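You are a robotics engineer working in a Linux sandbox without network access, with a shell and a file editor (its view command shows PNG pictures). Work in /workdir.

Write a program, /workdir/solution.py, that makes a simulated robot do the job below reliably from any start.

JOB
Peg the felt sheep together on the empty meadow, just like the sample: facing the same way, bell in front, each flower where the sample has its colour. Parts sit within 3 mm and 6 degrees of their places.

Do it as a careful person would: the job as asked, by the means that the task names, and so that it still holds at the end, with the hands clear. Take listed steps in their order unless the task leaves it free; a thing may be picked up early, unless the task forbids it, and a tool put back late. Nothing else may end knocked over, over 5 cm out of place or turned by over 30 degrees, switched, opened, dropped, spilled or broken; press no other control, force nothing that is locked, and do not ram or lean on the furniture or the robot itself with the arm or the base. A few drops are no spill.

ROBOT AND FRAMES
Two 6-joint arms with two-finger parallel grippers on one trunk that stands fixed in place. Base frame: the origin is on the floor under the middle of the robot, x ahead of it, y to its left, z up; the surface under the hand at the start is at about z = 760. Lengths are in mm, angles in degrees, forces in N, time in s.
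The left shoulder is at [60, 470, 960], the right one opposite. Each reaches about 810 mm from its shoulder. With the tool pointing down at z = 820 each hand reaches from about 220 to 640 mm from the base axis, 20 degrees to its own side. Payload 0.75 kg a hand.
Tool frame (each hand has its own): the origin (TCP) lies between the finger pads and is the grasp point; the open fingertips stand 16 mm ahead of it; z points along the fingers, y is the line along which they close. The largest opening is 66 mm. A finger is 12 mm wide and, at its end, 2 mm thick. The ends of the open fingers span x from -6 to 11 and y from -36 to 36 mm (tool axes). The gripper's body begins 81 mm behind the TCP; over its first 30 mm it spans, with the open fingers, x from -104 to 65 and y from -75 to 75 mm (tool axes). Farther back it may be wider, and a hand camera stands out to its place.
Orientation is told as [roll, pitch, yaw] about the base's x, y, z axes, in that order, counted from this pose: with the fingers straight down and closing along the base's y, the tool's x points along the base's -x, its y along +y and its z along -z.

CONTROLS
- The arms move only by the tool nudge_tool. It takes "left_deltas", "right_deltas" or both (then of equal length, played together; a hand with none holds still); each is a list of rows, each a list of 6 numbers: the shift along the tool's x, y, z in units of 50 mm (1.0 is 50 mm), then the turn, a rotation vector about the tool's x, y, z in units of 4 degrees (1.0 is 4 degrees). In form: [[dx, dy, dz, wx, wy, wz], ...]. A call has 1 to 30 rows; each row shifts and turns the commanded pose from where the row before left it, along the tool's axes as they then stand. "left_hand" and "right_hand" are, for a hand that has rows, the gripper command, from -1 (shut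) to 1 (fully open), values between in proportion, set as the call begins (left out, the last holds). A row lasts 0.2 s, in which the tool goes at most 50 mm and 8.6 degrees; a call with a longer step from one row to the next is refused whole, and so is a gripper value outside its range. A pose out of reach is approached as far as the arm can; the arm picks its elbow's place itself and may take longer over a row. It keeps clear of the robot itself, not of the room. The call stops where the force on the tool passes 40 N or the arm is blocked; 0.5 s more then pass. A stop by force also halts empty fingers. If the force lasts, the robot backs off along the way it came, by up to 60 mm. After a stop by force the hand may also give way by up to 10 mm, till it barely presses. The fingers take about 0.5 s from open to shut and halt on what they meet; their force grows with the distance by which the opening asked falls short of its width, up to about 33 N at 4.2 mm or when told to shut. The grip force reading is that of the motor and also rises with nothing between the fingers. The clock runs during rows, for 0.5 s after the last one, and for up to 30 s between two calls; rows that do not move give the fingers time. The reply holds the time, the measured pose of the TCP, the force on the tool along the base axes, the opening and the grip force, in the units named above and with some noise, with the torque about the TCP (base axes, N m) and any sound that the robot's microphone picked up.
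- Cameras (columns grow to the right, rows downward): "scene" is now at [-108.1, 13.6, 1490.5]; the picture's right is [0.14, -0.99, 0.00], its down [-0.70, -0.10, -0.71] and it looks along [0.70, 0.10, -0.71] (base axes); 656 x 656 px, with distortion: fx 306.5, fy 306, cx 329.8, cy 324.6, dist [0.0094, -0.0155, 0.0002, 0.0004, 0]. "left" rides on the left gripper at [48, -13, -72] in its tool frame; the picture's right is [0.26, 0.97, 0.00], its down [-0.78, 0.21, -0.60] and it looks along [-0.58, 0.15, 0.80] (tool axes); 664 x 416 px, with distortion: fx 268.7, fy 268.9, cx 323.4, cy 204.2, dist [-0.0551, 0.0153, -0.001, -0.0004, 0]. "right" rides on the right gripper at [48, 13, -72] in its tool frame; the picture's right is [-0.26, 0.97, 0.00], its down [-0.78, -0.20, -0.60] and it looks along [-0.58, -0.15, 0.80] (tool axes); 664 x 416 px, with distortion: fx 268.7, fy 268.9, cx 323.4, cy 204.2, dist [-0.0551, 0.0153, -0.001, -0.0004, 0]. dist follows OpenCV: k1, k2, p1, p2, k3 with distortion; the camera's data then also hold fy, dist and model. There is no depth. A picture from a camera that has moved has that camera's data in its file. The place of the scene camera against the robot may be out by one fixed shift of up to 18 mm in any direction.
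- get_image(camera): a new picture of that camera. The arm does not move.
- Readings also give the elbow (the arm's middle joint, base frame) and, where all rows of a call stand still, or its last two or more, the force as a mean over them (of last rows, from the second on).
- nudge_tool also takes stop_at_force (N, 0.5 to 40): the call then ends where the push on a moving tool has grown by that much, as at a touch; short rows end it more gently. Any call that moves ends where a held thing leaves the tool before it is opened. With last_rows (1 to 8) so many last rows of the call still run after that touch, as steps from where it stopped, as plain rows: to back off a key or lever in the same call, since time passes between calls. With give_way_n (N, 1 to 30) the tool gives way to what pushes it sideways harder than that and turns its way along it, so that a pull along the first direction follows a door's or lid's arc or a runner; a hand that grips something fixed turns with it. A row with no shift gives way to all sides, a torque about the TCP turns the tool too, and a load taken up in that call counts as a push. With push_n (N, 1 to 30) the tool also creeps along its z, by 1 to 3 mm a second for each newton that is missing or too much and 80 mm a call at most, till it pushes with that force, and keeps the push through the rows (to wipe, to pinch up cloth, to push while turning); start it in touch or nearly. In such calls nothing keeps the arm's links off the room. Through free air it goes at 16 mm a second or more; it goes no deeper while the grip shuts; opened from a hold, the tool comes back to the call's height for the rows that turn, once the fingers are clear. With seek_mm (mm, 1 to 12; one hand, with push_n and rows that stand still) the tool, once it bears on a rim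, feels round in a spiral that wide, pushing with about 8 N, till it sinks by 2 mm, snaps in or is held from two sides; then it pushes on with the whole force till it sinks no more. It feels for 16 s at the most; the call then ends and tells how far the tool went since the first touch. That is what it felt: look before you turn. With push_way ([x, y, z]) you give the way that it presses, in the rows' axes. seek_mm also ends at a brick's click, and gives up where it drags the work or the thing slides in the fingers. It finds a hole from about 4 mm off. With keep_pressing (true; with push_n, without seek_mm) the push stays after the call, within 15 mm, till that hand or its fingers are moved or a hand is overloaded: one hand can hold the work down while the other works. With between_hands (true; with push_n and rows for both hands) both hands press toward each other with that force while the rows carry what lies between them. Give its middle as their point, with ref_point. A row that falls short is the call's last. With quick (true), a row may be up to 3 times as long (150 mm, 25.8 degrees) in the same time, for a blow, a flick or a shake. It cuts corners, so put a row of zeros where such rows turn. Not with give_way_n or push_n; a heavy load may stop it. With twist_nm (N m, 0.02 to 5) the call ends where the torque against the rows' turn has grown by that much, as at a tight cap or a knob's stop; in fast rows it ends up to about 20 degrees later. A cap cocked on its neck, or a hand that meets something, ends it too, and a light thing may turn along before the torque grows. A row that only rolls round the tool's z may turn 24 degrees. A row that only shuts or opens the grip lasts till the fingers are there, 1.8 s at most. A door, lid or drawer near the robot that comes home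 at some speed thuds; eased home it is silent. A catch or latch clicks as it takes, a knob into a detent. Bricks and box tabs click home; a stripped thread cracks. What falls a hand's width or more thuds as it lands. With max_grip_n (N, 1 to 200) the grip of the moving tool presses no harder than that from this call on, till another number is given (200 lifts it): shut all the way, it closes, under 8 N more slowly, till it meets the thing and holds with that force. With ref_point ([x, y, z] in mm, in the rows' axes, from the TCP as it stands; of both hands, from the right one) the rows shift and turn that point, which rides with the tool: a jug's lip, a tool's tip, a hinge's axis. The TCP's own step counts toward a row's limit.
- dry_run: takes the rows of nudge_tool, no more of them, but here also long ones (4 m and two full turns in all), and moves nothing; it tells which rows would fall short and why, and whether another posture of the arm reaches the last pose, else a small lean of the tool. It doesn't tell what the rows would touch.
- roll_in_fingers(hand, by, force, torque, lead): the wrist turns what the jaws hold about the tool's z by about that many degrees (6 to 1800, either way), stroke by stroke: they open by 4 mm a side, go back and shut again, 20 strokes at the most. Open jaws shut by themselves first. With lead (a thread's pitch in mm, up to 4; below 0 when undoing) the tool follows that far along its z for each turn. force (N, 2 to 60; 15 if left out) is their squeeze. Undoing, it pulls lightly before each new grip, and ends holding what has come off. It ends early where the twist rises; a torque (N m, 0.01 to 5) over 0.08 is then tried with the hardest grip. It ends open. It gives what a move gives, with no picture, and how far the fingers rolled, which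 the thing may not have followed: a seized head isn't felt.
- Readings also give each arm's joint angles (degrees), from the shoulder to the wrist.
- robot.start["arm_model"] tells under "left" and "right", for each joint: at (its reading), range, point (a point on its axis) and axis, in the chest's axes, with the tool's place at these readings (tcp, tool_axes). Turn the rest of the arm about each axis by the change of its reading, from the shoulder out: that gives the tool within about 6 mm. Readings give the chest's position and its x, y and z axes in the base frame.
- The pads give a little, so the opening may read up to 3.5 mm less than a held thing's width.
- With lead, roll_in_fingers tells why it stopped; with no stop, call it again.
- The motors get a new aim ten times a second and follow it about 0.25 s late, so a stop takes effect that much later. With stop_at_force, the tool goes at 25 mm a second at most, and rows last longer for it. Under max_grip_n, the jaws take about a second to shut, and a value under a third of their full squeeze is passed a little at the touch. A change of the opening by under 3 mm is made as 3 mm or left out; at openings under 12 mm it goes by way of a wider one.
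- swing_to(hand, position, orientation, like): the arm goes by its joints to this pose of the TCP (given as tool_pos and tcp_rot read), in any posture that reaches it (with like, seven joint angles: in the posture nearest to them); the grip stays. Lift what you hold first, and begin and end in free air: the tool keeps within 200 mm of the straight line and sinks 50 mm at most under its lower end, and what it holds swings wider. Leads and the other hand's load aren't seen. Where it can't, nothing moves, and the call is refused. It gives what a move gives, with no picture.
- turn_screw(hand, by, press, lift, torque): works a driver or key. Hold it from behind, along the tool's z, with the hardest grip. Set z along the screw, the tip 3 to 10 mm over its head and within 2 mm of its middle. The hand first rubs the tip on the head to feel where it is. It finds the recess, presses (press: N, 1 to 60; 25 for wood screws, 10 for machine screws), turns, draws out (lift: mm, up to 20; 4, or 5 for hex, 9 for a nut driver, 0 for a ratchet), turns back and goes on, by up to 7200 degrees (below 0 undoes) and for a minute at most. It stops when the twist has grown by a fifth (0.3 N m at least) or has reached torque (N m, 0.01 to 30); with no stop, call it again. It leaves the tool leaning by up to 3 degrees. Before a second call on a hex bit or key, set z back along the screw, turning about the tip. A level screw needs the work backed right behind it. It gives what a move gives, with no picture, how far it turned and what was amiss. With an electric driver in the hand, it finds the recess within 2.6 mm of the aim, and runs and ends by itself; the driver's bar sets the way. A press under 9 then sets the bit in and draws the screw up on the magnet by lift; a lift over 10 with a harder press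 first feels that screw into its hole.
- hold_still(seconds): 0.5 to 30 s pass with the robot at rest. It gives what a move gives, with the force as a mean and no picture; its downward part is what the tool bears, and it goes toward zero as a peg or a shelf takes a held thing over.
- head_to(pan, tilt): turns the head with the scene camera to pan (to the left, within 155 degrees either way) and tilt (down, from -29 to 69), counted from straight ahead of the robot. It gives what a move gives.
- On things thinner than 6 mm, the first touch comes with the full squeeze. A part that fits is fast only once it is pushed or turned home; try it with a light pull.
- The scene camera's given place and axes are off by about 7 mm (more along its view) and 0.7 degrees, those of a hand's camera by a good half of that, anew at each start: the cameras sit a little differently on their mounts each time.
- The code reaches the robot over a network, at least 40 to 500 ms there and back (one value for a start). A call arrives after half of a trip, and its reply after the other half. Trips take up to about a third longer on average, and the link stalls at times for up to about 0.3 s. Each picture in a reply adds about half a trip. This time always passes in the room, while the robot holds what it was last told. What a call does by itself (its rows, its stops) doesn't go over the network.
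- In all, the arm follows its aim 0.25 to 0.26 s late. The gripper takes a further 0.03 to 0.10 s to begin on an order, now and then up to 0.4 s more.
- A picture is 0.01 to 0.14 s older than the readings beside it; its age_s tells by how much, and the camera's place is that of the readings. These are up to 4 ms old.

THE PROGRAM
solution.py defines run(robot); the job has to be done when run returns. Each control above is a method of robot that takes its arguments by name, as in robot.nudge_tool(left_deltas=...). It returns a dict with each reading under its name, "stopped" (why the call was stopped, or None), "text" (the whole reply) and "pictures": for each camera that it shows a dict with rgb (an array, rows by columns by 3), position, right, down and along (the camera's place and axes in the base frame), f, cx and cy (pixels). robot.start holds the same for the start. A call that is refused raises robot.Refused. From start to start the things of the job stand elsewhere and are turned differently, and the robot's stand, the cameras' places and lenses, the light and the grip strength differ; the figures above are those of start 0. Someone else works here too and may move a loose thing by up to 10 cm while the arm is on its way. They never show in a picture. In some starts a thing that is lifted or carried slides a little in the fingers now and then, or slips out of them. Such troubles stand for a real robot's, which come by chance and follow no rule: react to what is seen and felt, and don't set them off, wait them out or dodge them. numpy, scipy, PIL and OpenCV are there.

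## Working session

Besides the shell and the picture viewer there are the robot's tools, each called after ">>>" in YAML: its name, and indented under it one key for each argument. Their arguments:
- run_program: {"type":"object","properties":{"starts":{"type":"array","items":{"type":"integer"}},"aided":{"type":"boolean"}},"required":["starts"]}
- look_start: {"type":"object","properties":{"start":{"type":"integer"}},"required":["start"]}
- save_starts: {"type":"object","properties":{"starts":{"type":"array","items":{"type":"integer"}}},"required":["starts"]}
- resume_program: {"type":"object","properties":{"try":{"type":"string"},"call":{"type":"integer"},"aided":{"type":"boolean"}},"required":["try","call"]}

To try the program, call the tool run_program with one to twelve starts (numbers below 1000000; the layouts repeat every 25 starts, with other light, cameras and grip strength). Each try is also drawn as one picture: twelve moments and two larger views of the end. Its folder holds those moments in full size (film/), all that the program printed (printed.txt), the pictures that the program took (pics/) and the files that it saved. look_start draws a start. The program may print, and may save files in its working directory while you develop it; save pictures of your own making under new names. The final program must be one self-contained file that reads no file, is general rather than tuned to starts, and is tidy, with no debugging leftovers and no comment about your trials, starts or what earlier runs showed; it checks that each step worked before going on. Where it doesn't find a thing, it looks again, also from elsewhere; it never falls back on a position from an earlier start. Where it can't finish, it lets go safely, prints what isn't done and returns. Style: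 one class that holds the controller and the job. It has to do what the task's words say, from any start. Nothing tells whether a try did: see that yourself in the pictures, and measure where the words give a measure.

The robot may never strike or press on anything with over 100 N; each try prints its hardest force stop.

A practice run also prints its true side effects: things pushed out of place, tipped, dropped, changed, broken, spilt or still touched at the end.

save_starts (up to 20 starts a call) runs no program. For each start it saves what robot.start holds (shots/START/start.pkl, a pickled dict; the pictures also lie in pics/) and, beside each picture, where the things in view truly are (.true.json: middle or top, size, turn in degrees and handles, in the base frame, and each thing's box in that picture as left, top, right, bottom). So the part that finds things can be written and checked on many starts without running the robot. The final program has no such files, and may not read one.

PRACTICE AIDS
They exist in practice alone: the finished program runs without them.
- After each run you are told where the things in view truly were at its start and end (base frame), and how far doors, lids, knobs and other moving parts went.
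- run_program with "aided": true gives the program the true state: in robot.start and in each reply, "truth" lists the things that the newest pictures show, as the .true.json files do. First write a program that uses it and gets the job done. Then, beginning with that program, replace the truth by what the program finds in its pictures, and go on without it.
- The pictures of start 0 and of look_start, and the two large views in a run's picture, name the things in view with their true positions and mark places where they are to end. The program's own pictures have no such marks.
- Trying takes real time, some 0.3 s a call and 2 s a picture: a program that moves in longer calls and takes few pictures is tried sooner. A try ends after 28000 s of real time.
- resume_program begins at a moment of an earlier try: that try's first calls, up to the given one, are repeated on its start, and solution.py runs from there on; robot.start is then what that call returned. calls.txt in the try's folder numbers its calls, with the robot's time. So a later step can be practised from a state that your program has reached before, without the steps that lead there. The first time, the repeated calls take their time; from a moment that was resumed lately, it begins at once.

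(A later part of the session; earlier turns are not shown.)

```bash
cd /workdir; cat src/e_motion.py; grep -n "squeeze\|Kind(" src/b_shapes.py
```

```text
# ---------------------------------------------------------------- the robot and its job

GRIP_FRAME = shift(3.1, 0.0, -0.7)
CAMERA_MOUNT = {"left": twist([45.4, -13, -71.5, -31.15, -23.97, 72.42]),
                "right": twist([45.4, 13, -71.5, -25.68, -33.37, 100.78])}
JOINT_SAG = np.array([0.0, -0.8, -0.45, 0.0, 0.0, 0.0])
JOINT_FRICTION = np.array([0.27, 0.8, 0.4, 0.12, 0.12, 0.15])
OFFSET_DOUBT = np.array([2.0, 0.7, 0.7, 2.5, 2.5, 2.5])
SURVEY_HEIGHT = 940.0
STANCES = [(0, 5, 0, 330, 140), (0, 35, 0, 260, 0), (40, 22, 30, 280, 0), (-40, 22, -30, 280, 0),
           (0, 15, 70, 310, 60), (0, 15, -70, 310, 60)]
CERTAIN, SURE, LIKELY, FAINT = 0.52, 0.43, 0.31, 0.2
CLEAR_MATCH = 0.68
RESTS_ON = {"body": ("leg",), "collar": ("body",), "head": ("collar", "body"), "ear": ("head",)}
MOST_LEAN, HOVER = 66.0, 35.0
OPEN_PLAY, RELEASE_PLAY = 11.0, 6.0
PICK_SPARE, REST_SPARE = 1.5, 5.0
PECKS = [(1.0, 5.0), (2.2, 5.0), (2.2, 7.0), (1.0, 6.0), (3.0, 6.0), (1.5, 8.0), (2.2, 6.0), (3.0, 8.0)]
SLANTS = np.array([twist((0, 0, 0, *angles)) for angles in sorted(itertools.product(range(-4, 5, 2), repeat=3), key=norm)])
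SUNK, MOST_TURN = 2.2, 30.0
FIRM_GRIP = 22.0
MOST_TRIES, MOST_STRAIGHTENINGS = 14, 3
MOST_SWAY = 4.0
SWAY_DOUBTS = ((3, 3, 1.5, 0.3, 0.3, 2), (3, 3, 0.5, 0.3, 0.3, 8))
FINE_JOINTS = [1, 3, 4]
TRAVEL_HEIGHTS = (860.0, 900.0, 945.0, 990.0, 1040.0)
DODGES = np.array([[0, 0, 0, 0, 0, 0], [-8, -1, 0, 0, 0, 0], [0, -9, 16, 0, -7, 0], [-16, -7, 10, 0, -3, 0]], float)
CAMERA_TURNS = np.array([pointing(azimuth, lean, spin) for azimuth in range(0, 360, 15)
                         for lean in (2, 15, 28, 40, 52) for spin in (-80, -40, 0, 40, 80, 180)])


class Trouble(Exception):
    """A step did not work."""


class SheepBuilder:
    """The controller of the two arms and the job that they do."""

    def __init__(self, robot):
        self.robot = robot
        self.arms = {hand: arm_geometry(robot.start, hand) for hand in HANDS}
        self.ground, self.rack = Thing(part=None), Thing(part=None)
        self.stages, self.seats, self.loose, self.fixtures = [], [], [], []
        self.table, self.failures, self.misses = [], [], []
        self.swayed, self.straightenings = False, 0
        self.last_spot = np.array([450.0, 0.0, TABLE])
        self.tints = {camera: tint_of(picture) for camera, picture in robot.start["pictures"].items()}
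        self.note(robot.start)
        for hand, arm in self.arms.items():
            arm.offsets, arm.mount, arm.holds = np.zeros(6), CAMERA_MOUNT[hand], None
            arm.sag = JOINT_SAG.copy()
            arm.aim = shift(*forward(arm, arm.joints + arm.sag)[2][:3, 3]) @ pointing(0, 0)

    # ------------------------------------------------------------ the arms

    def note(self, reply):
        for hand, arm in self.arms.items():
            arm.joints = read_joints(arm, reply, hand)
            arm.opening = reply[hand + "_gripper_width"]
            if getattr(arm, "holds", None):
                arm.holds.pose = self.tool_at(hand) @ arm.holds.in_hand

    def tool_at(self, hand, joints=None):
        """Where the point between the fingers truly is at these readings."""
        arm = self.arms[hand]
        return forward(arm, (arm.joints if joints is None else joints) + arm.offsets)[2] @ GRIP_FRAME

    def joints_for(self, hand, poses):
        arm = self.arms[hand]
        return inverse(arm, poses @ inv(GRIP_FRAME)) - arm.offsets

    def strain(self, hand, poses, slack=0.0):
        """Grows as the arm nears a limit, a singular posture or the robot's base; infinite where it cannot go."""
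        joints = self.joints_for(hand, poses)
        low, high = self.arms[hand].range.T
        room = np.minimum(joints - np.maximum(low + 6, [-99, -99, 24, -125, 12, -999]),
                          np.minimum(high - [6, 0.9, 6, 6, 6, 6], [99, 99, 150, 125, 999, 999]) - joints)
        room = np.concatenate([room, base_gap(poses)[..., None]], -1)
        with np.errstate(invalid="ignore"):
            return np.where(np.all(room > -slack * np.array([1, 0.15, 3, 1, 0.5, 1, 1]), -1),
                            np.sum(ramp(room, np.array([20, 6, 20, 20, 20, 20, 15]), 0) ** 2, -1), np.inf)

    def limbs(self, hand, joints=None):
        """The gripper and the forearm as things."""
        arm = self.arms[hand]
        joints = arm.joints if joints is None else joints
        return [place(gripper(round(arm.opening * 2) / 2), self.tool_at(hand, joints)),
                place(FOREARM, forward(arm, joints + arm.offsets)[1])]

    def obstacles(self):
        """Points on everything that stands on the table."""
        return np.concatenate([np.zeros((0, 3))] + [cloud(thing) for thing in self.things])

    def other_arm(self, hand, rises=(0,)):
        """Points on the other arm and on what it holds, as if it stood higher by each of these rises."""
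        held = self.arms[OTHER[hand]].holds
        points = np.concatenate([cloud(limb) for limb in self.limbs(OTHER[hand]) + [held] * bool(held)])
        return np.concatenate([points + [0, 0, rise] for rise in rises])

    def room(self, hand, joints, points, enough=40.0):
        """How far the arm and what it holds stay from these points, the table and the robot's base."""
        limbs, held = self.limbs(hand, joints), self.arms[hand].holds
        if held:
            limbs.append(place(held.shape, limbs[0].pose @ held.in_hand))
        return min(base_gap(limbs[0].pose) + 20, *(
            min(clearance(limb.shape, limb.pose, points, enough), lowest(limb.shape, limb.pose) - TABLE) for limb in limbs))

    # ------------------------------------------------------------ moving

    def drive(self, hand, aims, pace=30.0):
        """Aim the joints at one set of angles after another."""
        if not np.isfinite(aims).all():
            raise Trouble(f"the {hand} arm cannot reach")
        arm = self.arms[hand]
        poses = [arm.aim]
        for goal in forward(arm, aims)[2]:
            step = difference(goal, poses[-1])
            count = int(max(norm(step[:3]) / pace, norm(step[3:]) / 7.5)) + 1
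            poses += [blend(poses[-1], goal, (k + 1) / count) for k in range(count)]
        for first in range(0, len(poses) - 1, 30):
            stretch = poses[first:first + 31]
            rows = [(untwist(inv(a) @ b) / [50, 50, 50, 4, 4, 4]).tolist() for a, b in zip(stretch, stretch[1:])]
            reply = self.robot.nudge_tool(**{hand + "_deltas": rows})
            self.note(reply)
            arm.aim, stop = stretch[-1], reply["stopped"] or "out of reach" * ("out of reach" in reply["text"])
            if stop:
                arm.sag = JOINT_SAG.copy()
                arm.aim = forward(arm, arm.joints + arm.sag)[2]
            if arm.holds and ("left the tool" in stop or arm.opening < 0.15 * arm.holds.width):
                self.last_spot, part, arm.holds = np.r_[arm.holds.pose[:2, 3], TABLE], arm.holds, None
                raise Trouble(f"the {part.kind} part slipped out of the fingers")
            if stop:
                raise Trouble(f"the {hand} arm was stopped: {stop}")

    def follow(self, hand, path, pace=30.0, free=True):
        """Lead the joints along a path.

        Each joint is aimed beyond its goal by what its sag and friction hold back, and is then left in the middle
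        of its friction. In free air, what a joint falls short by corrects its sag."""
        arm = self.arms[hand]
        path = np.vstack([arm.joints, path])
        aims = list(path[1:] + arm.sag + senses(path) * JOINT_FRICTION)
        self.drive(hand, aims + aims[-1:] * 3 + [path[-1] + arm.sag], pace)
        if free:
            gain = 0.6 if np.ptp(path, axis=0).max() > 3 else np.array([0.5, 0.5, 0.6, 0.3, 0.3, 0.3])
            arm.sag = np.clip(arm.sag + gain * np.clip(path[-1] - arm.joints, -0.8, 0.8), JOINT_SAG - 2, JOINT_SAG + 2)

    def straight(self, hand, goal, pace=6.0, free=True, within=np.inf):
        """Move the tool along a straight line at so many mm a row, again if it does not end within so many mm."""
        if not np.isfinite(self.strain(hand, goal, 4)):
            raise Trouble(f"the {hand} arm cannot reach")
        for _ in range(3):
            start = self.tool_at(hand)
            step = difference(goal, start)
            count = int(max(norm(step[:3]), 3 * norm(step[3:])) / pace) + 1
            poses = np.array([blend(start, goal, (k + 1) / count) for k in range(count)])
            self.follow(hand, self.joints_for(hand, poses), free=free)
            if norm((self.tool_at(hand) - goal)[:3, 3]) < within:
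                break

    def lift(self, hand, goal, pace=6.0, free=True):
        """Go up to a pose or, where the arm cannot reach it, as high by the shoulder alone."""
        if np.isfinite(self.strain(hand, goal, 2)):
            return self.straight(hand, goal, pace, free)
        arm, here = self.arms[hand], self.tool_at(hand)[:3, 3]
        angle = np.degrees((goal[2, 3] - here[2]) / norm((here - arm.shoulder)[:2]))
        self.follow(hand, np.linspace(arm.joints, arm.joints - [0, angle, 0, 0, 0, 0], 7)[1:], free=free)

    def fine_path(self, hand, point, targets):
        """Lead a point of the tool through nearby targets by the shoulder and the wrist alone.

        The other joints stay stuck in their friction, so they add no error."""
        path, joints, steps = [], self.arms[hand].joints, np.eye(6)[FINE_JOINTS]
        for target in targets:
            for _ in range(2):
                here, *moved = carry(self.tool_at(hand, joints + np.r_[np.zeros((1, 6)), 0.01 * steps]), [point])[:, 0]
                joints = joints + np.linalg.solve((moved - here).T / 0.01, target - here) @ steps
            path.append(joints)
        if np.abs(path - self.arms[hand].joints).max() > 12:
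            raise Trouble(f"the {hand} arm cannot make a fine move here")

    def edge(self, hand, point, targets, free=True):
        self.follow(hand, self.fine_path(hand, point, targets), free=free)

    def routes(self, hand, goal):
        """Joint paths to a goal: straight if it is near, else over the work, ever higher and wider."""
        arm = self.arms[hand]

        def chain(*stops):
            return np.vstack([np.linspace(a, b, int(np.max(np.abs(b - a) / [2.2, 2, 3, 5, 5, 7])) + 2)[1:]
                              for a, b in zip(stops, stops[1:]) if np.any(a != b)] or [stops[0]])

        if norm((self.tool_at(hand, goal) - self.tool_at(hand))[:3, 3]) < 90:
            yield chain(arm.joints, goal)
        for dodge, height in itertools.product(DODGES, TRAVEL_HEIGHTS):
            level = np.vstack([arm.joints + dodge, chain(arm.joints + dodge, goal + dodge)])
            reach = self.tool_at(hand, level)[:, :3, 3] - arm.shoulder
            rise = np.arcsin((height - arm.shoulder[2]) / norm(reach)) - np.arcsin(reach[:, 2] / norm(reach))
            high = level - np.outer(np.degrees(np.maximum(rise, 0)), [0, 1, 0, 0, 0, 0])
            yield np.vstack([chain(arm.joints, level[0], high[0])[:-1], high, chain(high[-1], level[-1], goal)])

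    def free_route(self, hand, goal, points, give=0.0, margin=22.0):
        """The first route that keeps the margin, or less near its ends where those have less.

        If none does, the one that falls least short of it, by no more than the give."""
        ends, best = [self.arms[hand].joints, goal], None
        rooms = [self.room(hand, end, points, margin) - 3 for end in ends]
        for path in self.routes(hand, goal):
            spots, short = self.tool_at(hand, path)[:, :3, 3], 0.0
            needed = np.min([room + 0.1 * norm(spots - self.tool_at(hand, end)[:3, 3])
                             for room, end in zip(rooms, ends)] + [np.full(len(path), margin)], 0)
            for joints, need in zip(path, needed):
                short = max(short, need - self.room(hand, joints, points, margin))
                if short > give:
                    break
            else:
                best, give = path, short
                if not short:
                    break
        return best

    def travel(self, hand, pose):
        """Go to a pose through free air; the other arm, if its hand is empty, makes way for that and for work below it."""
        if not np.isfinite(self.strain(hand, pose, 4)):
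            raise Trouble(f"the {hand} arm cannot reach")
        goal, busy, path = self.joints_for(hand, pose), self.arms[OTHER[hand]].holds, None
        if busy or self.room(hand, goal, self.other_arm(hand, (0, 30, 60))) > 35:
            path = self.free_route(hand, goal, np.r_[self.obstacles(), self.other_arm(hand)], 2.0)
        if path is None and not busy:
            self.park(OTHER[hand])
            path = self.free_route(hand, goal, self.obstacles(), 10.0)
        if path is None:
            raise Trouble(f"the {hand} arm has no free way")
        self.follow(hand, path, 45.0)

    def park(self, hand):
        side = 1 if hand == "left" else -1
        goal = self.joints_for(hand, shift(330, 350 * side, 1030) @ pointing(-25 * side, 10))
        if np.abs(goal - self.arms[hand].joints).max() > 4:
            self.follow(hand, self.free_route(hand, goal, np.r_[self.obstacles(), self.other_arm(hand)], np.inf), 45.0)

    def grip(self, hand, opening, **options):
        """Open or shut the fingers with the arm at rest."""
        options[hand + "_hand"] = float(np.clip(2 * opening / FULL_OPEN - 1, -1, 1))
        self.note(self.robot.nudge_tool(**{hand + "_deltas": [[0.0] * 6] * 3}, **options))

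    # ------------------------------------------------------------ looking

    def look(self, hand):
        view = make_view(self.robot.get_image(camera=hand)["pictures"][hand], np.eye(4), self.tints[hand])
        view.hand, view.joints, view.others = hand, self.arms[hand].joints, self.limbs(OTHER[hand])
        view.own = self.limbs(hand)[0].shape[:4]
        return self.aimed(view)

    def aimed(self, view):
        """Give a view its camera's pose and the fingers that block it, as the arm is now known."""
        tool = self.tool_at(view.hand, view.joints)
        view.pose, view.fingers = tool @ self.arms[view.hand].mount, [place(view.own, tool)] + view.others
        return view

    def viewpoint(self, hand, sights, distance, penalty, seen=()):
        """A pose from which the hand's camera has a clear view of these points, if there is one.

        The penalty rates the direction from the points to the camera; the seen things do not count as in the way."""
        arm, target = self.arms[hand], np.mean(sights, 0)
        poses, costs = [], []
        for angle, farther in itertools.product((14, 32, 48), (1.0, 1.25, 1.55, 2.0, 2.6)):
            back = CAMERA_TURNS[:, :3, :3] @ turn("y", -angle)[:3, 2] * -1
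            pose = CAMERA_TURNS.copy()
            pose[:, :3, 3] = target + back * distance * farther - pose[:, :3, :3] @ arm.mount[:3, 3]
            effort = np.abs(np.nan_to_num(self.joints_for(hand, pose)) - arm.joints)[:, 3:].sum(1) / 500
            poses.append(pose)
            costs.append(self.strain(hand, pose) + penalty(back) + 1.5 * (farther - 1) + effort)
        poses, costs = np.concatenate(poses), np.concatenate(costs)
        costs[lowest(gripper(FULL_OPEN), poses) < TABLE + 40] = np.inf
        points, other, swept = self.obstacles(), self.other_arm(hand), self.other_arm(hand, (-25, 0, 25))
        screens = [thing for thing in self.things if thing not in seen] + self.limbs(OTHER[hand])
        best, blocked = (None, np.inf), 0
        for k in np.argsort(costs)[:1200]:
            if costs[k] >= best[1] or blocked > 25:
                break
            joints, eye = self.joints_for(hand, poses[k]), carry(poses[k], arm.mount[:3, 3])
            if self.room(hand, joints, swept, 30) >= 30 and self.room(hand, joints, points, 20) >= 20:
                cost = costs[k] + 4 * hidden(eye, sights, screens + [place(gripper(FULL_OPEN)[:4], poses[k])]).mean()
                if cost < best[1] and self.free_route(hand, joints, np.r_[points, other]) is not None:
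                    best = (poses[k], cost)
                blocked += cost < best[1]
        return best[0]
184:def new_kind(stuffs, middle, radius, period, squeeze, fallen, usual=((0, 0),), tipping=()):
190:    return Record(stuffs=stuffs.split(), middle=middle, radius=radius, period=period, squeeze=squeeze,
```

```bash
cd /workdir; sed -i 's/^FIRM_GRIP = 22.0/FIRM_GRIP = 20.0/' src/e_motion.py; rm -rf /tmp/src_033; cp -r src /tmp/src_033; bash dev/mk.sh dev/trace.py; python3 -c "import ast;ast.parse(open('solution.py').read())"; cat dev/mk.sh; wc -l solution.py; tail -30 solution.py
```

```text
#!/bin/bash
cd /workdir; cat src/*.py dev/logger.py $1 > solution.py; python3 -c "import ast;ast.parse(open('solution.py').read())"
2376 solution.py
    _fit0(views,things,others,searches,rig,focus)
    if searches==(14,8,4): fit0.whole=things[0].match;fit0.views=views
fit0=Record(whole=0,views=[])
hook('let_go',before=lambda b:say(T_(b),'LETGO',{h:(a.opening,bool(a.holds)) for h,a in b.arms.items()}))
def _stock(b,views,*a):
    say(T_(b),'STOCK',''.join('#' if s.part else '.' for s in b.seats),[(p.kind,round(getattr(p,'rating',0),2)) for p in b.loose if getattr(p,'rating',0)<.5],'missing',[k for k in KINDS if b.wanted(k)>0]);b.robot.save()
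hook('take_stock',_stock)
_ti=Trouble.__init__
def _tinit(s,*a): _ti(s,*a);say('TROUBLE',*a,'@',' '.join(f.name for f in traceback.extract_stack()[-14:-1] if f.name not in ('new','run','work','build','attempt')))
Trouble.__init__=_tinit
class Quit(BaseException): pass
LIMIT=20
def _att(b,*a):
    if sum(s.tries for s in b.seats)-sum(bool(s.part) for s in b.seats)>LIMIT+4: raise Quit
hook('attempt',before=_att)
_run=run;_print=print
def run(robot):
    global print
    R=Logged(robot);t0=time.time()
    import sys
    def print(*a,**k):
        if k: return _print(*a,**k)
        if sys.exc_info()[0] not in (None,Trouble): _print(traceback.format_exc(),file=NOTES)
        _print(*a,file=NOTES,flush=True)
    try: _run(R)
    except Quit: say('QUIT')
    except Exception: say(traceback.format_exc())
    finally: say('END',R.last['t'],time.time()-t0);R.save()
hook('sway',lambda b,r,v,seat:say(f'  sway {r:.1f}',untwist(inv(seat_pose(seat))@seat.part.pose).round(1),'true',truth_of(b,'body'),truth_of(b,'meadow')))
hook('straighten',lambda b,r,seat:say(T_(b),' STRAIGHTENED'),lambda b,seat:say(T_(b),' STRAIGHTEN'))
```

>>> run_program:
  starts: [110,111,112,113,114,116,117,118,120,122,123,124]
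  aided: true

```text
start 110: the program ran to its end; ended at 1933 s after 793 calls; force stops 0; side effects: none; picture: runs/033_start110/film.png
truly, at the start (base frame, mm): green meadow base middle [554.0, -57.0, 770.0], turned 144.0 degrees; black sheep leg middle [466.0, 98.0, 792.0], turned -140.0 degrees; black sheep leg middle [492.0, 67.0, 792.0], turned -140.0 degrees; black sheep leg middle [437.0, 73.0, 792.0], turned -140.0 degrees; black sheep leg middle [463.0, 43.0, 792.0], turned -140.0 degrees; yellow felt flower middle [344.0, -5.0, 785.0], turned -140.0 degrees; pink felt flower middle [376.0, 22.0, 785.0], turned -140.0 degrees; blue felt flower middle [369.0, -36.0, 785.0], turned -140.0 degrees; orange felt flower middle [402.0, -9.0, 785.0], turned -140.0 degrees; woolly sheep body middle [443.0, -150.0, 796.0], turned -147.0 degrees; red bell collar middle [555.0, -237.0, 764.0], turned -37.0 degrees; black sheep head middle [341.0, -108.0, 777.0], turned -9.0 degrees; black sheep ear middle [282.0, -42.0, 764.0], turned 77.0 degrees; black sheep ear middle [564.0, 214.0, 764.0], turned -166.0 degrees; cream wool tuft middle [526.0, 163.0, 774.0], turned -29.0 degrees; cream wool tuft middle [595.0, 46.0, 774.0], turned -139.0 degrees
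truly, at the end (base frame, mm): green meadow base middle [552.0, -56.0, 770.0], turned 146.0 degrees; black sheep leg middle [528.0, -43.0, 794.0], turned -176.0 degrees; black sheep leg middle [560.0, -64.0, 794.0], turned -145.0 degrees; yellow felt flower middle [604.0, -76.0, 787.0], turned -87.0 degrees; pink felt flower middle [592.0, -40.0, 787.0], turned 150.0 degrees; blue felt flower middle [561.0, -16.0, 787.0], turned 147.0 degrees; orange felt flower middle [526.0, -8.0, 787.0], turned 148.0 degrees; woolly sheep body middle [538.0, -63.0, 846.0], turned 145.0 degrees; red bell collar middle [564.0, -81.0, 861.0], turned 144.0 degrees; black sheep head middle [569.0, -86.0, 883.0], turned 142.0 degrees; black sheep ear middle [572.0, -60.0, 895.0], turned -39.0 degrees; black sheep ear middle [545.0, -96.0, 895.0], turned 145.0 degrees; cream wool tuft middle [511.0, -44.0, 856.0], turned -125.0 degrees; cream wool tuft middle [570.0, -87.0, 901.0], turned -114.0 degrees; walnut peg block middle [431.0, 41.0, 767.0], turned -140.0 degrees

start 111: the program ran to its end; ended at 2361 s after 889 calls; force stops 0; side effects: none; picture: runs/033_start111/film.png
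truly, at the start (base frame, mm): green meadow base middle [607.0, 26.0, 770.0], turned -47.0 degrees; black sheep leg middle [438.0, 104.0, 792.0], turned -139.0 degrees; black sheep leg middle [464.0, 74.0, 792.0], turned -139.0 degrees; black sheep leg middle [409.0, 79.0, 792.0], turned -139.0 degrees; black sheep leg middle [436.0, 49.0, 792.0], turned -139.0 degrees; yellow felt flower middle [317.0, -1.0, 785.0], turned -139.0 degrees; pink felt flower middle [349.0, 26.0, 785.0], turned -139.0 degrees; blue felt flower middle [344.0, -31.0, 785.0], turned -139.0 degrees; orange felt flower middle [375.0, -4.0, 785.0], turned -139.0 degrees; woolly sheep body middle [522.0, -212.0, 796.0], turned -100.0 degrees; red bell collar middle [470.0, -38.0, 764.0], turned 141.0 degrees; black sheep head middle [358.0, -123.0, 777.0], turned 134.0 degrees; black sheep ear middle [600.0, -90.0, 764.0], turned -116.0 degrees; black sheep ear middle [679.0, 169.0, 764.0], turned -99.0 degrees; cream wool tuft middle [588.0, -155.0, 774.0], turned -127.0 degrees; cream wool tuft middle [438.0, -158.0, 774.0], turned 179.0 degrees
truly, at the end (base frame, mm): green meadow base middle [609.0, 24.0, 770.0], turned -48.0 degrees; black sheep leg middle [630.0, 6.0, 794.0], turned -177.0 degrees; black sheep leg middle [621.0, 49.0, 794.0], turned 165.0 degrees; black sheep leg middle [646.0, 21.0, 794.0], turned 156.0 degrees; black sheep leg middle [604.0, 34.0, 794.0], turned -153.0 degrees; yellow felt flower middle [564.0, 56.0, 787.0], turned -167.0 degrees; pink felt flower middle [568.0, 18.0, 787.0], turned -49.0 degrees; blue felt flower middle [592.0, -12.0, 788.0], turned 134.0 degrees; orange felt flower middle [623.0, -28.0, 787.0], turned 127.0 degrees; woolly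 sheep body middle [625.0, 28.0, 846.0], turned -46.0 degrees; red bell collar middle [603.0, 51.0, 861.0], turned -48.0 degrees; black sheep head middle [599.0, 56.0, 883.0], turned -47.0 degrees; black sheep ear middle [591.0, 31.0, 895.0], turned 132.0 degrees; black sheep ear middle [624.0, 62.0, 895.0], turned -44.0 degrees; cream wool tuft middle [648.0, 4.0, 856.0], turned -173.0 degrees; cream wool tuft middle [598.0, 57.0, 901.0], turned -168.0 degrees

start 112: the program ran to its end; ended at 2467 s after 857 calls; force stops 0; side effects: none; picture: runs/033_start112/film.png
truly, at the start (base frame, mm): green meadow base middle [552.0, -106.0, 770.0], turned -135.0 degrees; black sheep leg middle [441.0, 26.0, 792.0], turned -136.0 degrees; black sheep leg middle [469.0, -3.0, 792.0], turned -136.0 degrees; black sheep leg middle [414.0, 0.0, 792.0], turned -136.0 degrees; black sheep leg middle [441.0, -29.0, 792.0], turned -136.0 degrees; yellow felt flower middle [326.0, -85.0, 785.0], turned -136.0 degrees; pink felt flower middle [356.0, -55.0, 785.0], turned -136.0 degrees; blue felt flower middle [353.0, -113.0, 785.0], turned -136.0 degrees; orange felt flower middle [384.0, -84.0, 785.0], turned -136.0 degrees; woolly sheep body middle [510.0, -268.0, 796.0], turned 27.0 degrees; red bell collar middle [587.0, 103.0, 764.0], turned -34.0 degrees; black sheep head middle [439.0, -205.0, 777.0], turned -151.0 degrees; black sheep ear middle [493.0, -43.0, 764.0], turned 122.0 degrees; black sheep ear middle [685.0, 160.0, 764.0], turned 161.0 degrees; cream wool tuft middle [638.0, 25.0, 774.0], turned -115.0 degrees; cream wool tuft middle [426.0, -130.0, 774.0], turned -81.0 degrees
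truly, at the end (base frame, mm): green meadow base middle [552.0, -105.0, 770.0], turned -134.0 degrees; black sheep leg middle [536.0, -127.0, 794.0], turned 153.0 degrees; black sheep leg middle [552.0, -142.0, 794.0], turned -150.0 degrees; yellow felt flower middle [580.0, -58.0, 787.0], turned -71.0 degrees; pink felt flower middle [543.0, -64.0, 787.0], turned 167.0 degrees; blue felt flower middle [514.0, -89.0, 787.0], turned -1.0 degrees; orange felt flower middle [501.0, -123.0, 787.0], turned -133.0 degrees; woolly sheep body middle [557.0, -120.0, 846.0], turned -134.0 degrees; red bell collar middle [579.0, -98.0, 861.0], turned -133.0 degrees; black sheep head middle [583.0, -93.0, 883.0], turned -133.0 degrees; black sheep ear middle [590.0, -118.0, 895.0], turned -131.0 degrees; black sheep ear middle [673.0, 99.0, 766.0], turned 170.0 degrees; cream wool tuft middle [584.0, -91.0, 901.0], turned -118.0 degrees; cream wool tuft middle [533.0, -144.0, 856.0], turned -34.0 degrees; walnut peg block middle [413.0, -35.0, 767.0], turned -135.0 degrees; sample sign middle [629.0, -209.0, 778.0], turned -154.0 degrees

start 113: the program ran to its end; ended at 2020 s after 782 calls; force stops 0; side effects: none; picture: runs/033_start113/film.png
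truly, at the start (base frame, mm): green meadow base middle [550.0, -42.0, 770.0], turned -133.0 degrees; black sheep leg middle [460.0, 104.0, 792.0], turned -135.0 degrees; black sheep leg middle [489.0, 76.0, 792.0], turned -135.0 degrees; black sheep leg middle [433.0, 77.0, 792.0], turned -135.0 degrees; black sheep leg middle [462.0, 49.0, 792.0], turned -135.0 degrees; yellow felt flower middle [347.0, -9.0, 785.0], turned -135.0 degrees; pink felt flower middle [377.0, 21.0, 785.0], turned -135.0 degrees; blue felt flower middle [375.0, -37.0, 785.0], turned -135.0 degrees; orange felt flower middle [405.0, -8.0, 785.0], turned -135.0 degrees; woolly sheep body middle [529.0, -215.0, 796.0], turned -132.0 degrees; red bell collar middle [289.0, -30.0, 764.0], turned 42.0 degrees; black sheep head middle [396.0, -120.0, 777.0], turned -139.0 degrees; black sheep ear middle [621.0, 182.0, 764.0], turned -125.0 degrees; black sheep ear middle [565.0, 170.0, 764.0], turned -48.0 degrees; cream wool tuft middle [392.0, 107.0, 774.0], turned 14.0 degrees; cream wool tuft middle [608.0, 99.0, 774.0], turned 107.0 degrees
truly, at the end (base frame, mm): green meadow base middle [548.0, -39.0, 770.0], turned -133.0 degrees; black sheep leg middle [531.0, -60.0, 794.0], turned 162.0 degrees; black sheep leg middle [574.0, -48.0, 794.0], turned -158.0 degrees; black sheep leg middle [557.0, -32.0, 794.0], turned -165.0 degrees; yellow felt flower middle [576.0, 9.0, 787.0], turned -69.0 degrees; pink felt flower middle [538.0, 3.0, 787.0], turned 167.0 degrees; blue felt flower middle [510.0, -23.0, 787.0], turned -72.0 degrees; orange felt flower middle [496.0, -57.0, 787.0], turned -132.0 degrees; woolly sheep body middle [553.0, -54.0, 846.0], turned -131.0 degrees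; red bell collar middle [574.0, -30.0, 861.0], turned -131.0 degrees; black sheep head middle [578.0, -24.0, 883.0], turned -130.0 degrees; black sheep ear middle [552.0, -21.0, 895.0], turned 50.0 degrees; black sheep ear middle [587.0, -48.0, 895.0], turned -127.0 degrees; cream wool tuft middle [531.0, -78.0, 856.0], turned -11.0 degrees; cream wool tuft middle [579.0, -24.0, 901.0], turned 65.0 degrees; walnut peg block middle [434.0, 50.0, 767.0], turned -135.0 degrees

start 114: the program ran to its end; ended at 2889 s after 1060 calls; force stops 0; side effects: none; picture: runs/033_start114/film.png
truly, at the start (base frame, mm): green meadow base middle [403.0, 84.0, 770.0], turned -90.0 degrees; black sheep leg middle [252.0, -1.0, 792.0], turned -90.0 degrees; black sheep leg middle [292.0, -1.0, 792.0], turned -90.0 degrees; black sheep leg middle [252.0, -39.0, 792.0], turned -90.0 degrees; black sheep leg middle [292.0, -39.0, 792.0], turned -90.0 degrees; yellow felt flower middle [252.0, -161.0, 785.0], turned -90.0 degrees; pink felt flower middle [252.0, -119.0, 785.0], turned -90.0 degrees; blue felt flower middle [292.0, -161.0, 785.0], turned -90.0 degrees; orange felt flower middle [292.0, -119.0, 785.0], turned -90.0 degrees; woolly sheep body middle [516.0, -206.0, 796.0], turned -61.0 degrees; red bell collar middle [269.0, -226.0, 764.0], turned 12.0 degrees; black sheep head middle [406.0, -108.0, 777.0], turned 4.0 degrees; black sheep ear middle [290.0, 135.0, 764.0], turned -153.0 degrees; black sheep ear middle [424.0, -46.0, 764.0], turned -70.0 degrees; cream wool tuft middle [213.0, -194.0, 774.0], turned -11.0 degrees; cream wool tuft middle [372.0, -221.0, 774.0], turned 37.0 degrees
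truly, at the end (base frame, mm): green meadow base middle [405.0, 70.0, 770.0], turned -88.0 degrees; black sheep leg middle [432.0, 44.0, 794.0], turned -180.0 degrees; black sheep leg middle [410.0, 44.0, 794.0], turned -161.0 degrees; black sheep leg middle [408.0, 82.0, 794.0], turned -104.0 degrees; black sheep leg middle [430.0, 82.0, 794.0], turned -180.0 degrees; yellow felt flower middle [391.0, 123.0, 787.0], turned -147.0 degrees; pink felt flower middle [370.0, 92.0, 788.0], turned -146.0 degrees; blue felt flower middle [367.0, 54.0, 787.0], turned -87.0 degrees; orange felt flower middle [382.0, 21.0, 787.0], turned -28.0 degrees; woolly sheep body middle [420.0, 62.0, 846.0], turned -88.0 degrees; red bell collar middle [418.0, 94.0, 861.0], turned -89.0 degrees; black sheep head middle [418.0, 101.0, 883.0], turned -89.0 degrees; black sheep ear middle [396.0, 87.0, 895.0], turned 90.0 degrees; black sheep ear middle [441.0, 87.0, 895.0], turned -87.0 degrees; cream wool tuft middle [418.0, 102.0, 901.0], turned -154.0 degrees; cream wool tuft middle [421.0, 29.0, 856.0], turned 162.0 degrees

start 116: the program ran to its end; ended at 1855 s after 759 calls; force stops 0; side effects: none; picture: runs/033_start116/film.png
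truly, at the start (base frame, mm): green meadow base middle [555.0, -43.0, 770.0], turned -133.0 degrees; black sheep leg middle [460.0, 104.0, 792.0], turned -135.0 degrees; black sheep leg middle [489.0, 76.0, 792.0], turned -135.0 degrees; black sheep leg middle [433.0, 77.0, 792.0], turned -135.0 degrees; black sheep leg middle [462.0, 49.0, 792.0], turned -135.0 degrees; yellow felt flower middle [331.0, -21.0, 781.0], turned -68.0 degrees; pink felt flower middle [377.0, 21.0, 785.0], turned -135.0 degrees; blue felt flower middle [375.0, -37.0, 785.0], turned -135.0 degrees; orange felt flower middle [405.0, -8.0, 785.0], turned -135.0 degrees; woolly sheep body middle [468.0, -233.0, 796.0], turned -165.0 degrees; red bell collar middle [408.0, -153.0, 764.0], turned 163.0 degrees; black sheep head middle [592.0, -267.0, 777.0], turned 42.0 degrees; black sheep ear middle [611.0, 143.0, 764.0], turned -72.0 degrees; black sheep ear middle [425.0, 131.0, 764.0], turned -12.0 degrees; cream wool tuft middle [467.0, -111.0, 774.0], turned -59.0 degrees; cream wool tuft middle [284.0, -60.0, 774.0], turned 134.0 degrees
truly, at the end (base frame, mm): green meadow base middle [554.0, -44.0, 770.0], turned -134.0 degrees; black sheep leg middle [537.0, -66.0, 794.0], turned -177.0 degrees; black sheep leg middle [564.0, -38.0, 794.0], turned -160.0 degrees; black sheep leg middle [579.0, -54.0, 794.0], turned -155.0 degrees; yellow felt flower middle [583.0, 3.0, 787.0], turned -8.0 degrees; pink felt flower middle [545.0, -3.0, 787.0], turned 169.0 degrees; blue felt flower middle [516.0, -28.0, 787.0], turned 167.0 degrees; orange felt flower middle [502.0, -61.0, 787.0], turned -133.0 degrees; woolly sheep body middle [558.0, -59.0, 846.0], turned -135.0 degrees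; red bell collar middle [581.0, -37.0, 861.0], turned -134.0 degrees; black sheep head middle [585.0, -32.0, 883.0], turned -134.0 degrees; black sheep ear middle [560.0, -26.0, 895.0], turned 45.0 degrees; black sheep ear middle [592.0, -57.0, 895.0], turned -131.0 degrees; cream wool tuft middle [586.0, -31.0, 901.0], turned -120.0 degrees; cream wool tuft middle [535.0, -82.0, 856.0], turned 90.0 degrees; walnut peg block middle [429.0, 49.0, 767.0], turned -134.0 degrees

start 117: the program ran to its end; ended at 1805 s after 723 calls; force stops 0; side effects: none; picture: runs/033_start117/film.png
truly, at the start (base frame, mm): green meadow base middle [426.0, -25.0, 770.0], turned -99.0 degrees; black sheep leg middle [259.0, 18.0, 792.0], turned -100.0 degrees; black sheep leg middle [299.0, 11.0, 792.0], turned -100.0 degrees; black sheep leg middle [253.0, -20.0, 792.0], turned -100.0 degrees; black sheep leg middle [292.0, -27.0, 792.0], turned -100.0 degrees; yellow felt flower middle [231.0, -140.0, 785.0], turned -100.0 degrees; pink felt flower middle [238.0, -98.0, 785.0], turned -100.0 degrees; blue felt flower middle [270.0, -147.0, 785.0], turned -100.0 degrees; orange felt flower middle [278.0, -106.0, 785.0], turned -100.0 degrees; woolly sheep body middle [471.0, -176.0, 796.0], turned -126.0 degrees; red bell collar middle [632.0, -158.0, 764.0], turned 122.0 degrees; black sheep head middle [301.0, -228.0, 777.0], turned 29.0 degrees; black sheep ear middle [338.0, 113.0, 764.0], turned 167.0 degrees; black sheep ear middle [225.0, -199.0, 764.0], turned 105.0 degrees; cream wool tuft middle [391.0, -177.0, 774.0], turned -82.0 degrees; cream wool tuft middle [415.0, 165.0, 774.0], turned 162.0 degrees
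truly, at the end (base frame, mm): green meadow base middle [427.0, -24.0, 770.0], turned -98.0 degrees; black sheep leg middle [453.0, -16.0, 794.0], turned -22.0 degrees; black sheep leg middle [431.0, -13.0, 794.0], turned -1.0 degrees; black sheep leg middle [426.0, -51.0, 794.0], turned 100.0 degrees; yellow felt flower middle [422.0, 31.0, 787.0], turned 155.0 degrees; pink felt flower middle [395.0, 4.0, 787.0], turned -159.0 degrees; blue felt flower middle [387.0, -33.0, 787.0], turned -97.0 degrees; orange felt flower middle [396.0, -69.0, 787.0], turned 152.0 degrees; woolly sheep body middle [440.0, -34.0, 846.0], turned -97.0 degrees; red bell collar middle [444.0, -3.0, 861.0], turned -96.0 degrees; black sheep head middle [445.0, 4.0, 883.0], turned -95.0 degrees; black sheep ear middle [466.0, -11.0, 895.0], turned -93.0 degrees; black sheep ear middle [421.0, -7.0, 895.0], turned 84.0 degrees; cream wool tuft middle [436.0, -67.0, 856.0], turned -175.0 degrees; cream wool tuft middle [445.0, 5.0, 901.0], turned -20.0 degrees; punch cap middle [539.0, 373.0, 775.0], turned -85.0 degrees

start 118: the program ran to its end; ended at 1991 s after 803 calls; force stops 0; side effects: none; picture: runs/033_start118/film.png
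truly, at the start (base frame, mm): green meadow base middle [492.0, 45.0, 770.0], turned -101.0 degrees; black sheep leg middle [302.0, 49.0, 792.0], turned -90.0 degrees; black sheep leg middle [342.0, 49.0, 792.0], turned -90.0 degrees; black sheep leg middle [302.0, 11.0, 792.0], turned -90.0 degrees; black sheep leg middle [342.0, 11.0, 792.0], turned -90.0 degrees; yellow felt flower middle [302.0, -111.0, 785.0], turned -90.0 degrees; pink felt flower middle [302.0, -69.0, 785.0], turned -90.0 degrees; blue felt flower middle [342.0, -111.0, 785.0], turned -90.0 degrees; orange felt flower middle [342.0, -69.0, 785.0], turned -90.0 degrees; woolly sheep body middle [449.0, -135.0, 796.0], turned -90.0 degrees; red bell collar middle [534.0, -116.0, 764.0], turned 15.0 degrees; black sheep head middle [455.0, 246.0, 777.0], turned 61.0 degrees; black sheep ear middle [390.0, 31.0, 764.0], turned -167.0 degrees; black sheep ear middle [283.0, 84.0, 773.0], turned -45.0 degrees; cream wool tuft middle [645.0, -131.0, 774.0], turned 91.0 degrees; cream wool tuft middle [389.0, -128.0, 774.0], turned -119.0 degrees
truly, at the end (base frame, mm): green meadow base middle [498.0, 36.0, 770.0], turned -96.0 degrees; black sheep leg middle [502.0, 47.0, 794.0], turned -89.0 degrees; black sheep leg middle [525.0, 44.0, 794.0], turned -41.0 degrees; yellow felt flower middle [492.0, 91.0, 787.0], turned -96.0 degrees; pink felt flower middle [466.0, 64.0, 787.0], turned -96.0 degrees; blue felt flower middle [459.0, 26.0, 787.0], turned -156.0 degrees; orange felt flower middle [468.0, -9.0, 787.0], turned -99.0 degrees; woolly sheep body middle [511.0, 26.0, 846.0], turned -99.0 degrees; red bell collar middle [516.0, 58.0, 861.0], turned -100.0 degrees; black sheep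 head middle [517.0, 64.0, 883.0], turned -101.0 degrees; black sheep ear middle [493.0, 56.0, 895.0], turned 78.0 degrees; black sheep ear middle [536.0, 47.0, 895.0], turned -101.0 degrees; cream wool tuft middle [517.0, 66.0, 901.0], turned 90.0 degrees; cream wool tuft middle [505.0, -6.0, 856.0], turned 34.0 degrees; punch cap middle [589.0, 423.0, 775.0], turned -85.0 degrees; wooden holder handle middle [613.0, 451.0, 773.0], turned -90.0 degrees

start 120: the program ran to its end; ended at 2507 s after 902 calls; force stops 0; side effects: none; picture: runs/033_start120/film.png
truly, at the start (base frame, mm): green meadow base middle [576.0, -121.0, 770.0], turned 47.0 degrees; black sheep leg middle [494.0, 38.0, 792.0], turned -139.0 degrees; black sheep leg middle [520.0, 8.0, 792.0], turned -139.0 degrees; black sheep leg middle [465.0, 13.0, 792.0], turned -139.0 degrees; black sheep leg middle [491.0, -17.0, 792.0], turned -139.0 degrees; yellow felt flower middle [373.0, -67.0, 785.0], turned -139.0 degrees; pink felt flower middle [405.0, -39.0, 785.0], turned -139.0 degrees; blue felt flower middle [399.0, -97.0, 785.0], turned -139.0 degrees; orange felt flower middle [431.0, -70.0, 785.0], turned -139.0 degrees; woolly sheep body middle [576.0, -336.0, 796.0], turned -46.0 degrees; red bell collar middle [508.0, -261.0, 764.0], turned 104.0 degrees; black sheep head middle [393.0, -184.0, 777.0], turned -148.0 degrees; black sheep ear middle [430.0, 56.0, 764.0], turned 108.0 degrees; black sheep ear middle [579.0, 101.0, 764.0], turned -168.0 degrees; cream wool tuft middle [312.0, -86.0, 774.0], turned 128.0 degrees; cream wool tuft middle [361.0, -144.0, 774.0], turned 154.0 degrees
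truly, at the end (base frame, mm): green meadow base middle [575.0, -116.0, 770.0], turned 48.0 degrees; black sheep leg middle [548.0, -107.0, 794.0], turned 169.0 degrees; black sheep leg middle [565.0, -121.0, 794.0], turned -178.0 degrees; black sheep leg middle [590.0, -94.0, 794.0], turned -147.0 degrees; black sheep leg middle [574.0, -79.0, 794.0], turned -146.0 degrees; yellow felt flower middle [547.0, -164.0, 787.0], turned -132.0 degrees; pink felt flower middle [584.0, -157.0, 787.0], turned 167.0 degrees; blue felt flower middle [612.0, -131.0, 787.0], turned 110.0 degrees; orange felt flower middle [625.0, -97.0, 787.0], turned 167.0 degrees; woolly sheep body middle [569.0, -100.0, 846.0], turned 47.0 degrees; red bell collar middle [548.0, -124.0, 861.0], turned 47.0 degrees; black sheep head middle [543.0, -128.0, 883.0], turned 48.0 degrees; black sheep ear middle [569.0, -133.0, 895.0], turned -133.0 degrees; black sheep ear middle [536.0, -103.0, 895.0], turned 48.0 degrees; cream wool tuft middle [542.0, -130.0, 901.0], turned 90.0 degrees; cream wool tuft middle [592.0, -76.0, 856.0], turned -100.0 degrees

start 122: the program ran to its end; ended at 1830 s after 791 calls; force stops 0; side effects: none; picture: runs/033_start122/film.png
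truly, at the start (base frame, mm): green meadow base middle [574.0, -8.0, 770.0], turned -44.0 degrees; black sheep leg middle [460.0, 104.0, 792.0], turned -135.0 degrees; black sheep leg middle [489.0, 76.0, 792.0], turned -135.0 degrees; black sheep leg middle [433.0, 77.0, 792.0], turned -135.0 degrees; black sheep leg middle [462.0, 49.0, 792.0], turned -135.0 degrees; yellow felt flower middle [347.0, -9.0, 785.0], turned -135.0 degrees; pink felt flower middle [377.0, 21.0, 785.0], turned -135.0 degrees; blue felt flower middle [375.0, -37.0, 785.0], turned -135.0 degrees; orange felt flower middle [405.0, -8.0, 785.0], turned -135.0 degrees; woolly sheep body middle [513.0, -243.0, 796.0], turned 16.0 degrees; red bell collar middle [458.0, -166.0, 764.0], turned -47.0 degrees; black sheep head middle [458.0, -57.0, 777.0], turned -166.0 degrees; black sheep ear middle [319.0, -62.0, 764.0], turned 142.0 degrees; black sheep ear middle [456.0, 167.0, 764.0], turned 6.0 degrees; cream wool tuft middle [553.0, -121.0, 774.0], turned -82.0 degrees; cream wool tuft middle [486.0, -129.0, 774.0], turned 34.0 degrees
truly, at the end (base frame, mm): green meadow base middle [569.0, -4.0, 770.0], turned -45.0 degrees; black sheep leg middle [579.0, 22.0, 794.0], turned -89.0 degrees; black sheep leg middle [563.0, 6.0, 794.0], turned -150.0 degrees; black sheep leg middle [605.0, -5.0, 794.0], turned -121.0 degrees; yellow felt flower middle [522.0, 26.0, 787.0], turned -167.0 degrees; pink felt flower middle [527.0, -11.0, 787.0], turned -161.0 degrees; blue felt flower middle [551.0, -40.0, 787.0], turned 138.0 degrees; orange felt flower middle [584.0, -55.0, 787.0], turned 136.0 degrees; woolly sheep body middle [584.0, 0.0, 846.0], turned -43.0 degrees; red bell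 collar middle [561.0, 22.0, 861.0], turned -41.0 degrees; black sheep head middle [557.0, 27.0, 883.0], turned -45.0 degrees; black sheep ear middle [581.0, 34.0, 895.0], turned -43.0 degrees; black sheep ear middle [550.0, 2.0, 895.0], turned 134.0 degrees; cream wool tuft middle [555.0, 29.0, 901.0], turned 77.0 degrees; cream wool tuft middle [608.0, -22.0, 856.0], turned 83.0 degrees; walnut peg block middle [429.0, 46.0, 767.0], turned -135.0 degrees

start 123: the program ran to its end; ended at 1707 s after 757 calls; force stops 0; side effects: none; picture: runs/033_start123/film.png
truly, at the start (base frame, mm): green meadow base middle [503.0, -42.0, 770.0], turned -134.0 degrees; black sheep leg middle [460.0, 104.0, 792.0], turned -135.0 degrees; black sheep leg middle [489.0, 76.0, 792.0], turned -135.0 degrees; black sheep leg middle [433.0, 77.0, 792.0], turned -135.0 degrees; black sheep leg middle [462.0, 49.0, 792.0], turned -135.0 degrees; yellow felt flower middle [347.0, -9.0, 785.0], turned -135.0 degrees; pink felt flower middle [377.0, 21.0, 785.0], turned -135.0 degrees; blue felt flower middle [375.0, -37.0, 785.0], turned -135.0 degrees; orange felt flower middle [405.0, -8.0, 785.0], turned -135.0 degrees; woolly sheep body middle [545.0, -220.0, 796.0], turned -154.0 degrees; red bell collar middle [442.0, -185.0, 764.0], turned -132.0 degrees; black sheep head middle [324.0, -101.0, 777.0], turned -93.0 degrees; black sheep ear middle [634.0, 71.0, 764.0], turned 151.0 degrees; black sheep ear middle [576.0, 87.0, 764.0], turned 149.0 degrees; cream wool tuft middle [601.0, 180.0, 774.0], turned -119.0 degrees; cream wool tuft middle [397.0, -117.0, 774.0], turned 84.0 degrees
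truly, at the end (base frame, mm): green meadow base middle [505.0, -40.0, 770.0], turned -134.0 degrees; black sheep leg middle [487.0, -61.0, 794.0], turned -59.0 degrees; black sheep leg middle [514.0, -33.0, 794.0], turned -170.0 degrees; black sheep leg middle [530.0, -49.0, 794.0], turned -150.0 degrees; yellow felt flower middle [534.0, 8.0, 787.0], turned -71.0 degrees; pink felt flower middle [496.0, 2.0, 787.0], turned 167.0 degrees; blue felt flower middle [467.0, -23.0, 787.0], turned 168.0 degrees; orange felt flower middle [453.0, -56.0, 787.0], turned -134.0 degrees; woolly sheep body middle [509.0, -55.0, 846.0], turned -133.0 degrees; red bell collar middle [531.0, -31.0, 861.0], turned -133.0 degrees; black sheep head middle [535.0, -26.0, 883.0], turned -130.0 degrees; black sheep ear middle [544.0, -51.0, 895.0], turned -128.0 degrees; black sheep ear middle [509.0, -23.0, 895.0], turned 50.0 degrees; cream wool tuft middle [536.0, -25.0, 901.0], turned -177.0 degrees; cream wool tuft middle [487.0, -79.0, 856.0], turned 40.0 degrees; walnut peg block middle [430.0, 48.0, 767.0], turned -134.0 degrees

start 124: the program ran to its end; ended at 1773 s after 726 calls; force stops 0; side effects: none; picture: runs/033_start124/film.png
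truly, at the start (base frame, mm): green meadow base middle [403.0, -18.0, 770.0], turned -81.0 degrees; black sheep leg middle [246.0, 75.0, 792.0], turned -86.0 degrees; black sheep leg middle [286.0, 77.0, 792.0], turned -86.0 degrees; black sheep leg middle [249.0, 37.0, 792.0], turned -86.0 degrees; black sheep leg middle [288.0, 40.0, 792.0], turned -86.0 degrees; yellow felt flower middle [256.0, -85.0, 785.0], turned -86.0 degrees; pink felt flower middle [253.0, -43.0, 785.0], turned -86.0 degrees; blue felt flower middle [296.0, -82.0, 785.0], turned -86.0 degrees; orange felt flower middle [293.0, -40.0, 785.0], turned -86.0 degrees; woolly sheep body middle [554.0, -204.0, 796.0], turned -57.0 degrees; red bell collar middle [427.0, -148.0, 764.0], turned -88.0 degrees; black sheep head middle [276.0, -160.0, 777.0], turned 79.0 degrees; black sheep ear middle [396.0, 118.0, 764.0], turned 99.0 degrees; black sheep ear middle [427.0, -205.0, 764.0], turned -126.0 degrees; cream wool tuft middle [225.0, -184.0, 774.0], turned -70.0 degrees; cream wool tuft middle [377.0, -181.0, 774.0], turned -89.0 degrees
truly, at the end (base frame, mm): green meadow base middle [400.0, -13.0, 770.0], turned -80.0 degrees; black sheep leg middle [407.0, -39.0, 794.0], turned -124.0 degrees; black sheep leg middle [400.0, -2.0, 794.0], turned -131.0 degrees; black sheep leg middle [422.0, 2.0, 794.0], turned 165.0 degrees; yellow felt flower middle [379.0, 37.0, 788.0], turned -78.0 degrees; pink felt flower middle [361.0, 5.0, 787.0], turned 160.0 degrees; blue felt flower middle [364.0, -34.0, 787.0], turned 168.0 degrees; orange felt flower middle [383.0, -64.0, 787.0], turned 160.0 degrees; woolly sheep body middle [414.0, -19.0, 846.0], turned -81.0 degrees; red bell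 collar middle [410.0, 13.0, 861.0], turned -80.0 degrees; black sheep head middle [409.0, 20.0, 883.0], turned -81.0 degrees; black sheep ear middle [433.0, 10.0, 895.0], turned -79.0 degrees; black sheep ear middle [389.0, 3.0, 895.0], turned 98.0 degrees; cream wool tuft middle [419.0, -51.0, 856.0], turned -156.0 degrees; cream wool tuft middle [408.0, 21.0, 901.0], turned 21.0 degrees; punch cap middle [539.0, 374.0, 775.0], turned -85.0 degrees
```

```bash
cd /workdir; python3 dev/fin.py 033; for d in runs/033_*; do echo "== $d: $(tail -1 $d/printed.txt)"; grep -h "TROUBLE\|Error\|QUIT\|the sheep is\|not done" $d/notes.txt | cut -c1-140; done
```

```text
033 110 e(-19,-8,95|-5,8) e(-17,37,95|-1,8) h(-31,15,83|-4,0) t(41,13,56|0) t(-32,16,1|0) c(-24,14,61|-2,0) b(8,14,46|-1,0) legs 0000 fl 0000
033 111 e(-17,-9,95|0,8) e(-18,37,95|4,8) h(-30,14,83|1,0) t(41,16,56|0) t(-32,14,1|0) c(-24,14,61|0,0) b(8,15,46|2,0) legs 0101 fl 0500
033 112 e(-17,36,95|3,8) h(-30,14,83|1,0) t(-32,13,1|0) t(41,13,56|0) c(-24,15,61|1,0) b(7,14,46|0,0) legs 0110 fl 0000
033 113 e(-16,-9,95|3,10) e(-20,35,95|6,8) h(-31,12,83|3,0) t(40,14,56|0) t(-32,12,1|0) c(-24,13,61|2,0) b(8,14,46|2,0) legs 0111 fl 0000
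033 114 e(-17,-8,95|-2,8) e(-16,37,95|1,9) h(-31,14,83|-1,0) t(-32,14,1|0) t(42,15,56|0) c(-24,14,61|-1,0) b(9,15,46|0,0) legs 0000 fl 0005
033 116 e(-17,-8,95|-1,8) e(-17,36,95|3,8) h(-30,14,83|0,0) t(-32,14,1|0) t(41,13,56|0) c(-24,15,61|0,0) b(8,13,46|-1,0) legs 0000 fl 0000
033 117 e(-18,37,95|5,8) e(-16,-8,95|2,8) h(-30,14,83|3,0) t(41,15,56|0) t(-31,14,1|0) c(-23,14,61|2,0) b(8,14,46|1,0) legs 0010 fl 0000
033 118 e(-19,-7,95|-6,8) e(-15,37,95|-5,8) h(-30,16,83|-5,0) t(-32,16,1|0) t(41,11,56|0) c(-24,16,61|-4,0) b(9,14,46|-3,0) legs 0121 fl 0000
033 120 e(-17,-7,95|-1,8) e(-16,38,95|0,14) h(-30,16,83|0,0) t(-32,15,1|0) t(41,14,56|0) c(-24,15,61|-1,0) b(8,15,46|-1,0) legs 0100 fl 0000
033 122 e(-18,35,95|2,8) e(-18,-9,95|-1,8) h(-30,13,83|0,0) t(-33,13,1|0) t(40,15,56|0) c(-24,13,61|4,0) b(8,13,46|2,0) legs 0010 fl 0000
033 123 e(-19,36,95|6,8) e(-15,-9,95|4,8) h(-31,12,83|4,0) t(-32,12,1|0) t(41,14,56|0) c(-25,12,61|1,0) b(8,13,46|1,0) legs 0100 fl 0000
033 124 e(-17,36,95|1,9) e(-18,-8,95|-2,8) h(-31,15,83|-1,0) t(41,12,56|0) t(-32,14,1|0) c(-24,14,61|0,0) b(8,13,46|-1,0) legs 0100 fl 5000
== runs/033_start110: 
the sheep is finished
== runs/033_start111: 
TROUBLE the body part is not seen from near by @ _run_module_as_main _run_code <module> advance pick
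the sheep is finished
== runs/033_start112: 
TROUBLE the ear part slipped out of the fingers @ advance put_down lay travel follow drive
TROUBLE no ear part is in reach @ _run_module_as_main _run_code <module> advance
TROUBLE no ear part is in reach @ _run_module_as_main _run_code <module> advance
TROUBLE no ear part is in reach @ _run_module_as_main _run_code <module> advance
TROUBLE no ear part is in reach @ _run_module_as_main _run_code <module> advance
not done: ear
== runs/033_start113: 
TROUBLE the fingers missed the ear part @ _run_code <module> advance pick take
the sheep is finished
== runs/033_start114: 
TROUBLE the ear part slipped out of the fingers @ advance pick take lift straight follow drive
TROUBLE the fingers missed the ear part @ _run_code <module> advance pick take
TROUBLE the right arm cannot reach @ <module> advance pick close_in straight
the sheep is finished
== runs/033_start116: 
the sheep is finished
== runs/033_start117: 
the sheep is finished
== runs/033_start118: 
TROUBLE the ear part is not where it should be @ <module> advance pick find_again
the sheep is finished
== runs/033_start120: 
TROUBLE the ear part sits badly in the fingers @ advance put_down insert tool seating
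the sheep is finished
== runs/033_start122: 
TROUBLE the tuft part is not where it should be @ <module> advance pick find_again
the sheep is finished
== runs/033_start123: 
the sheep is finished
== runs/033_start124: 
TROUBLE the tuft part is not where it should be @ <module> advance pick find_again
the sheep is finished
```

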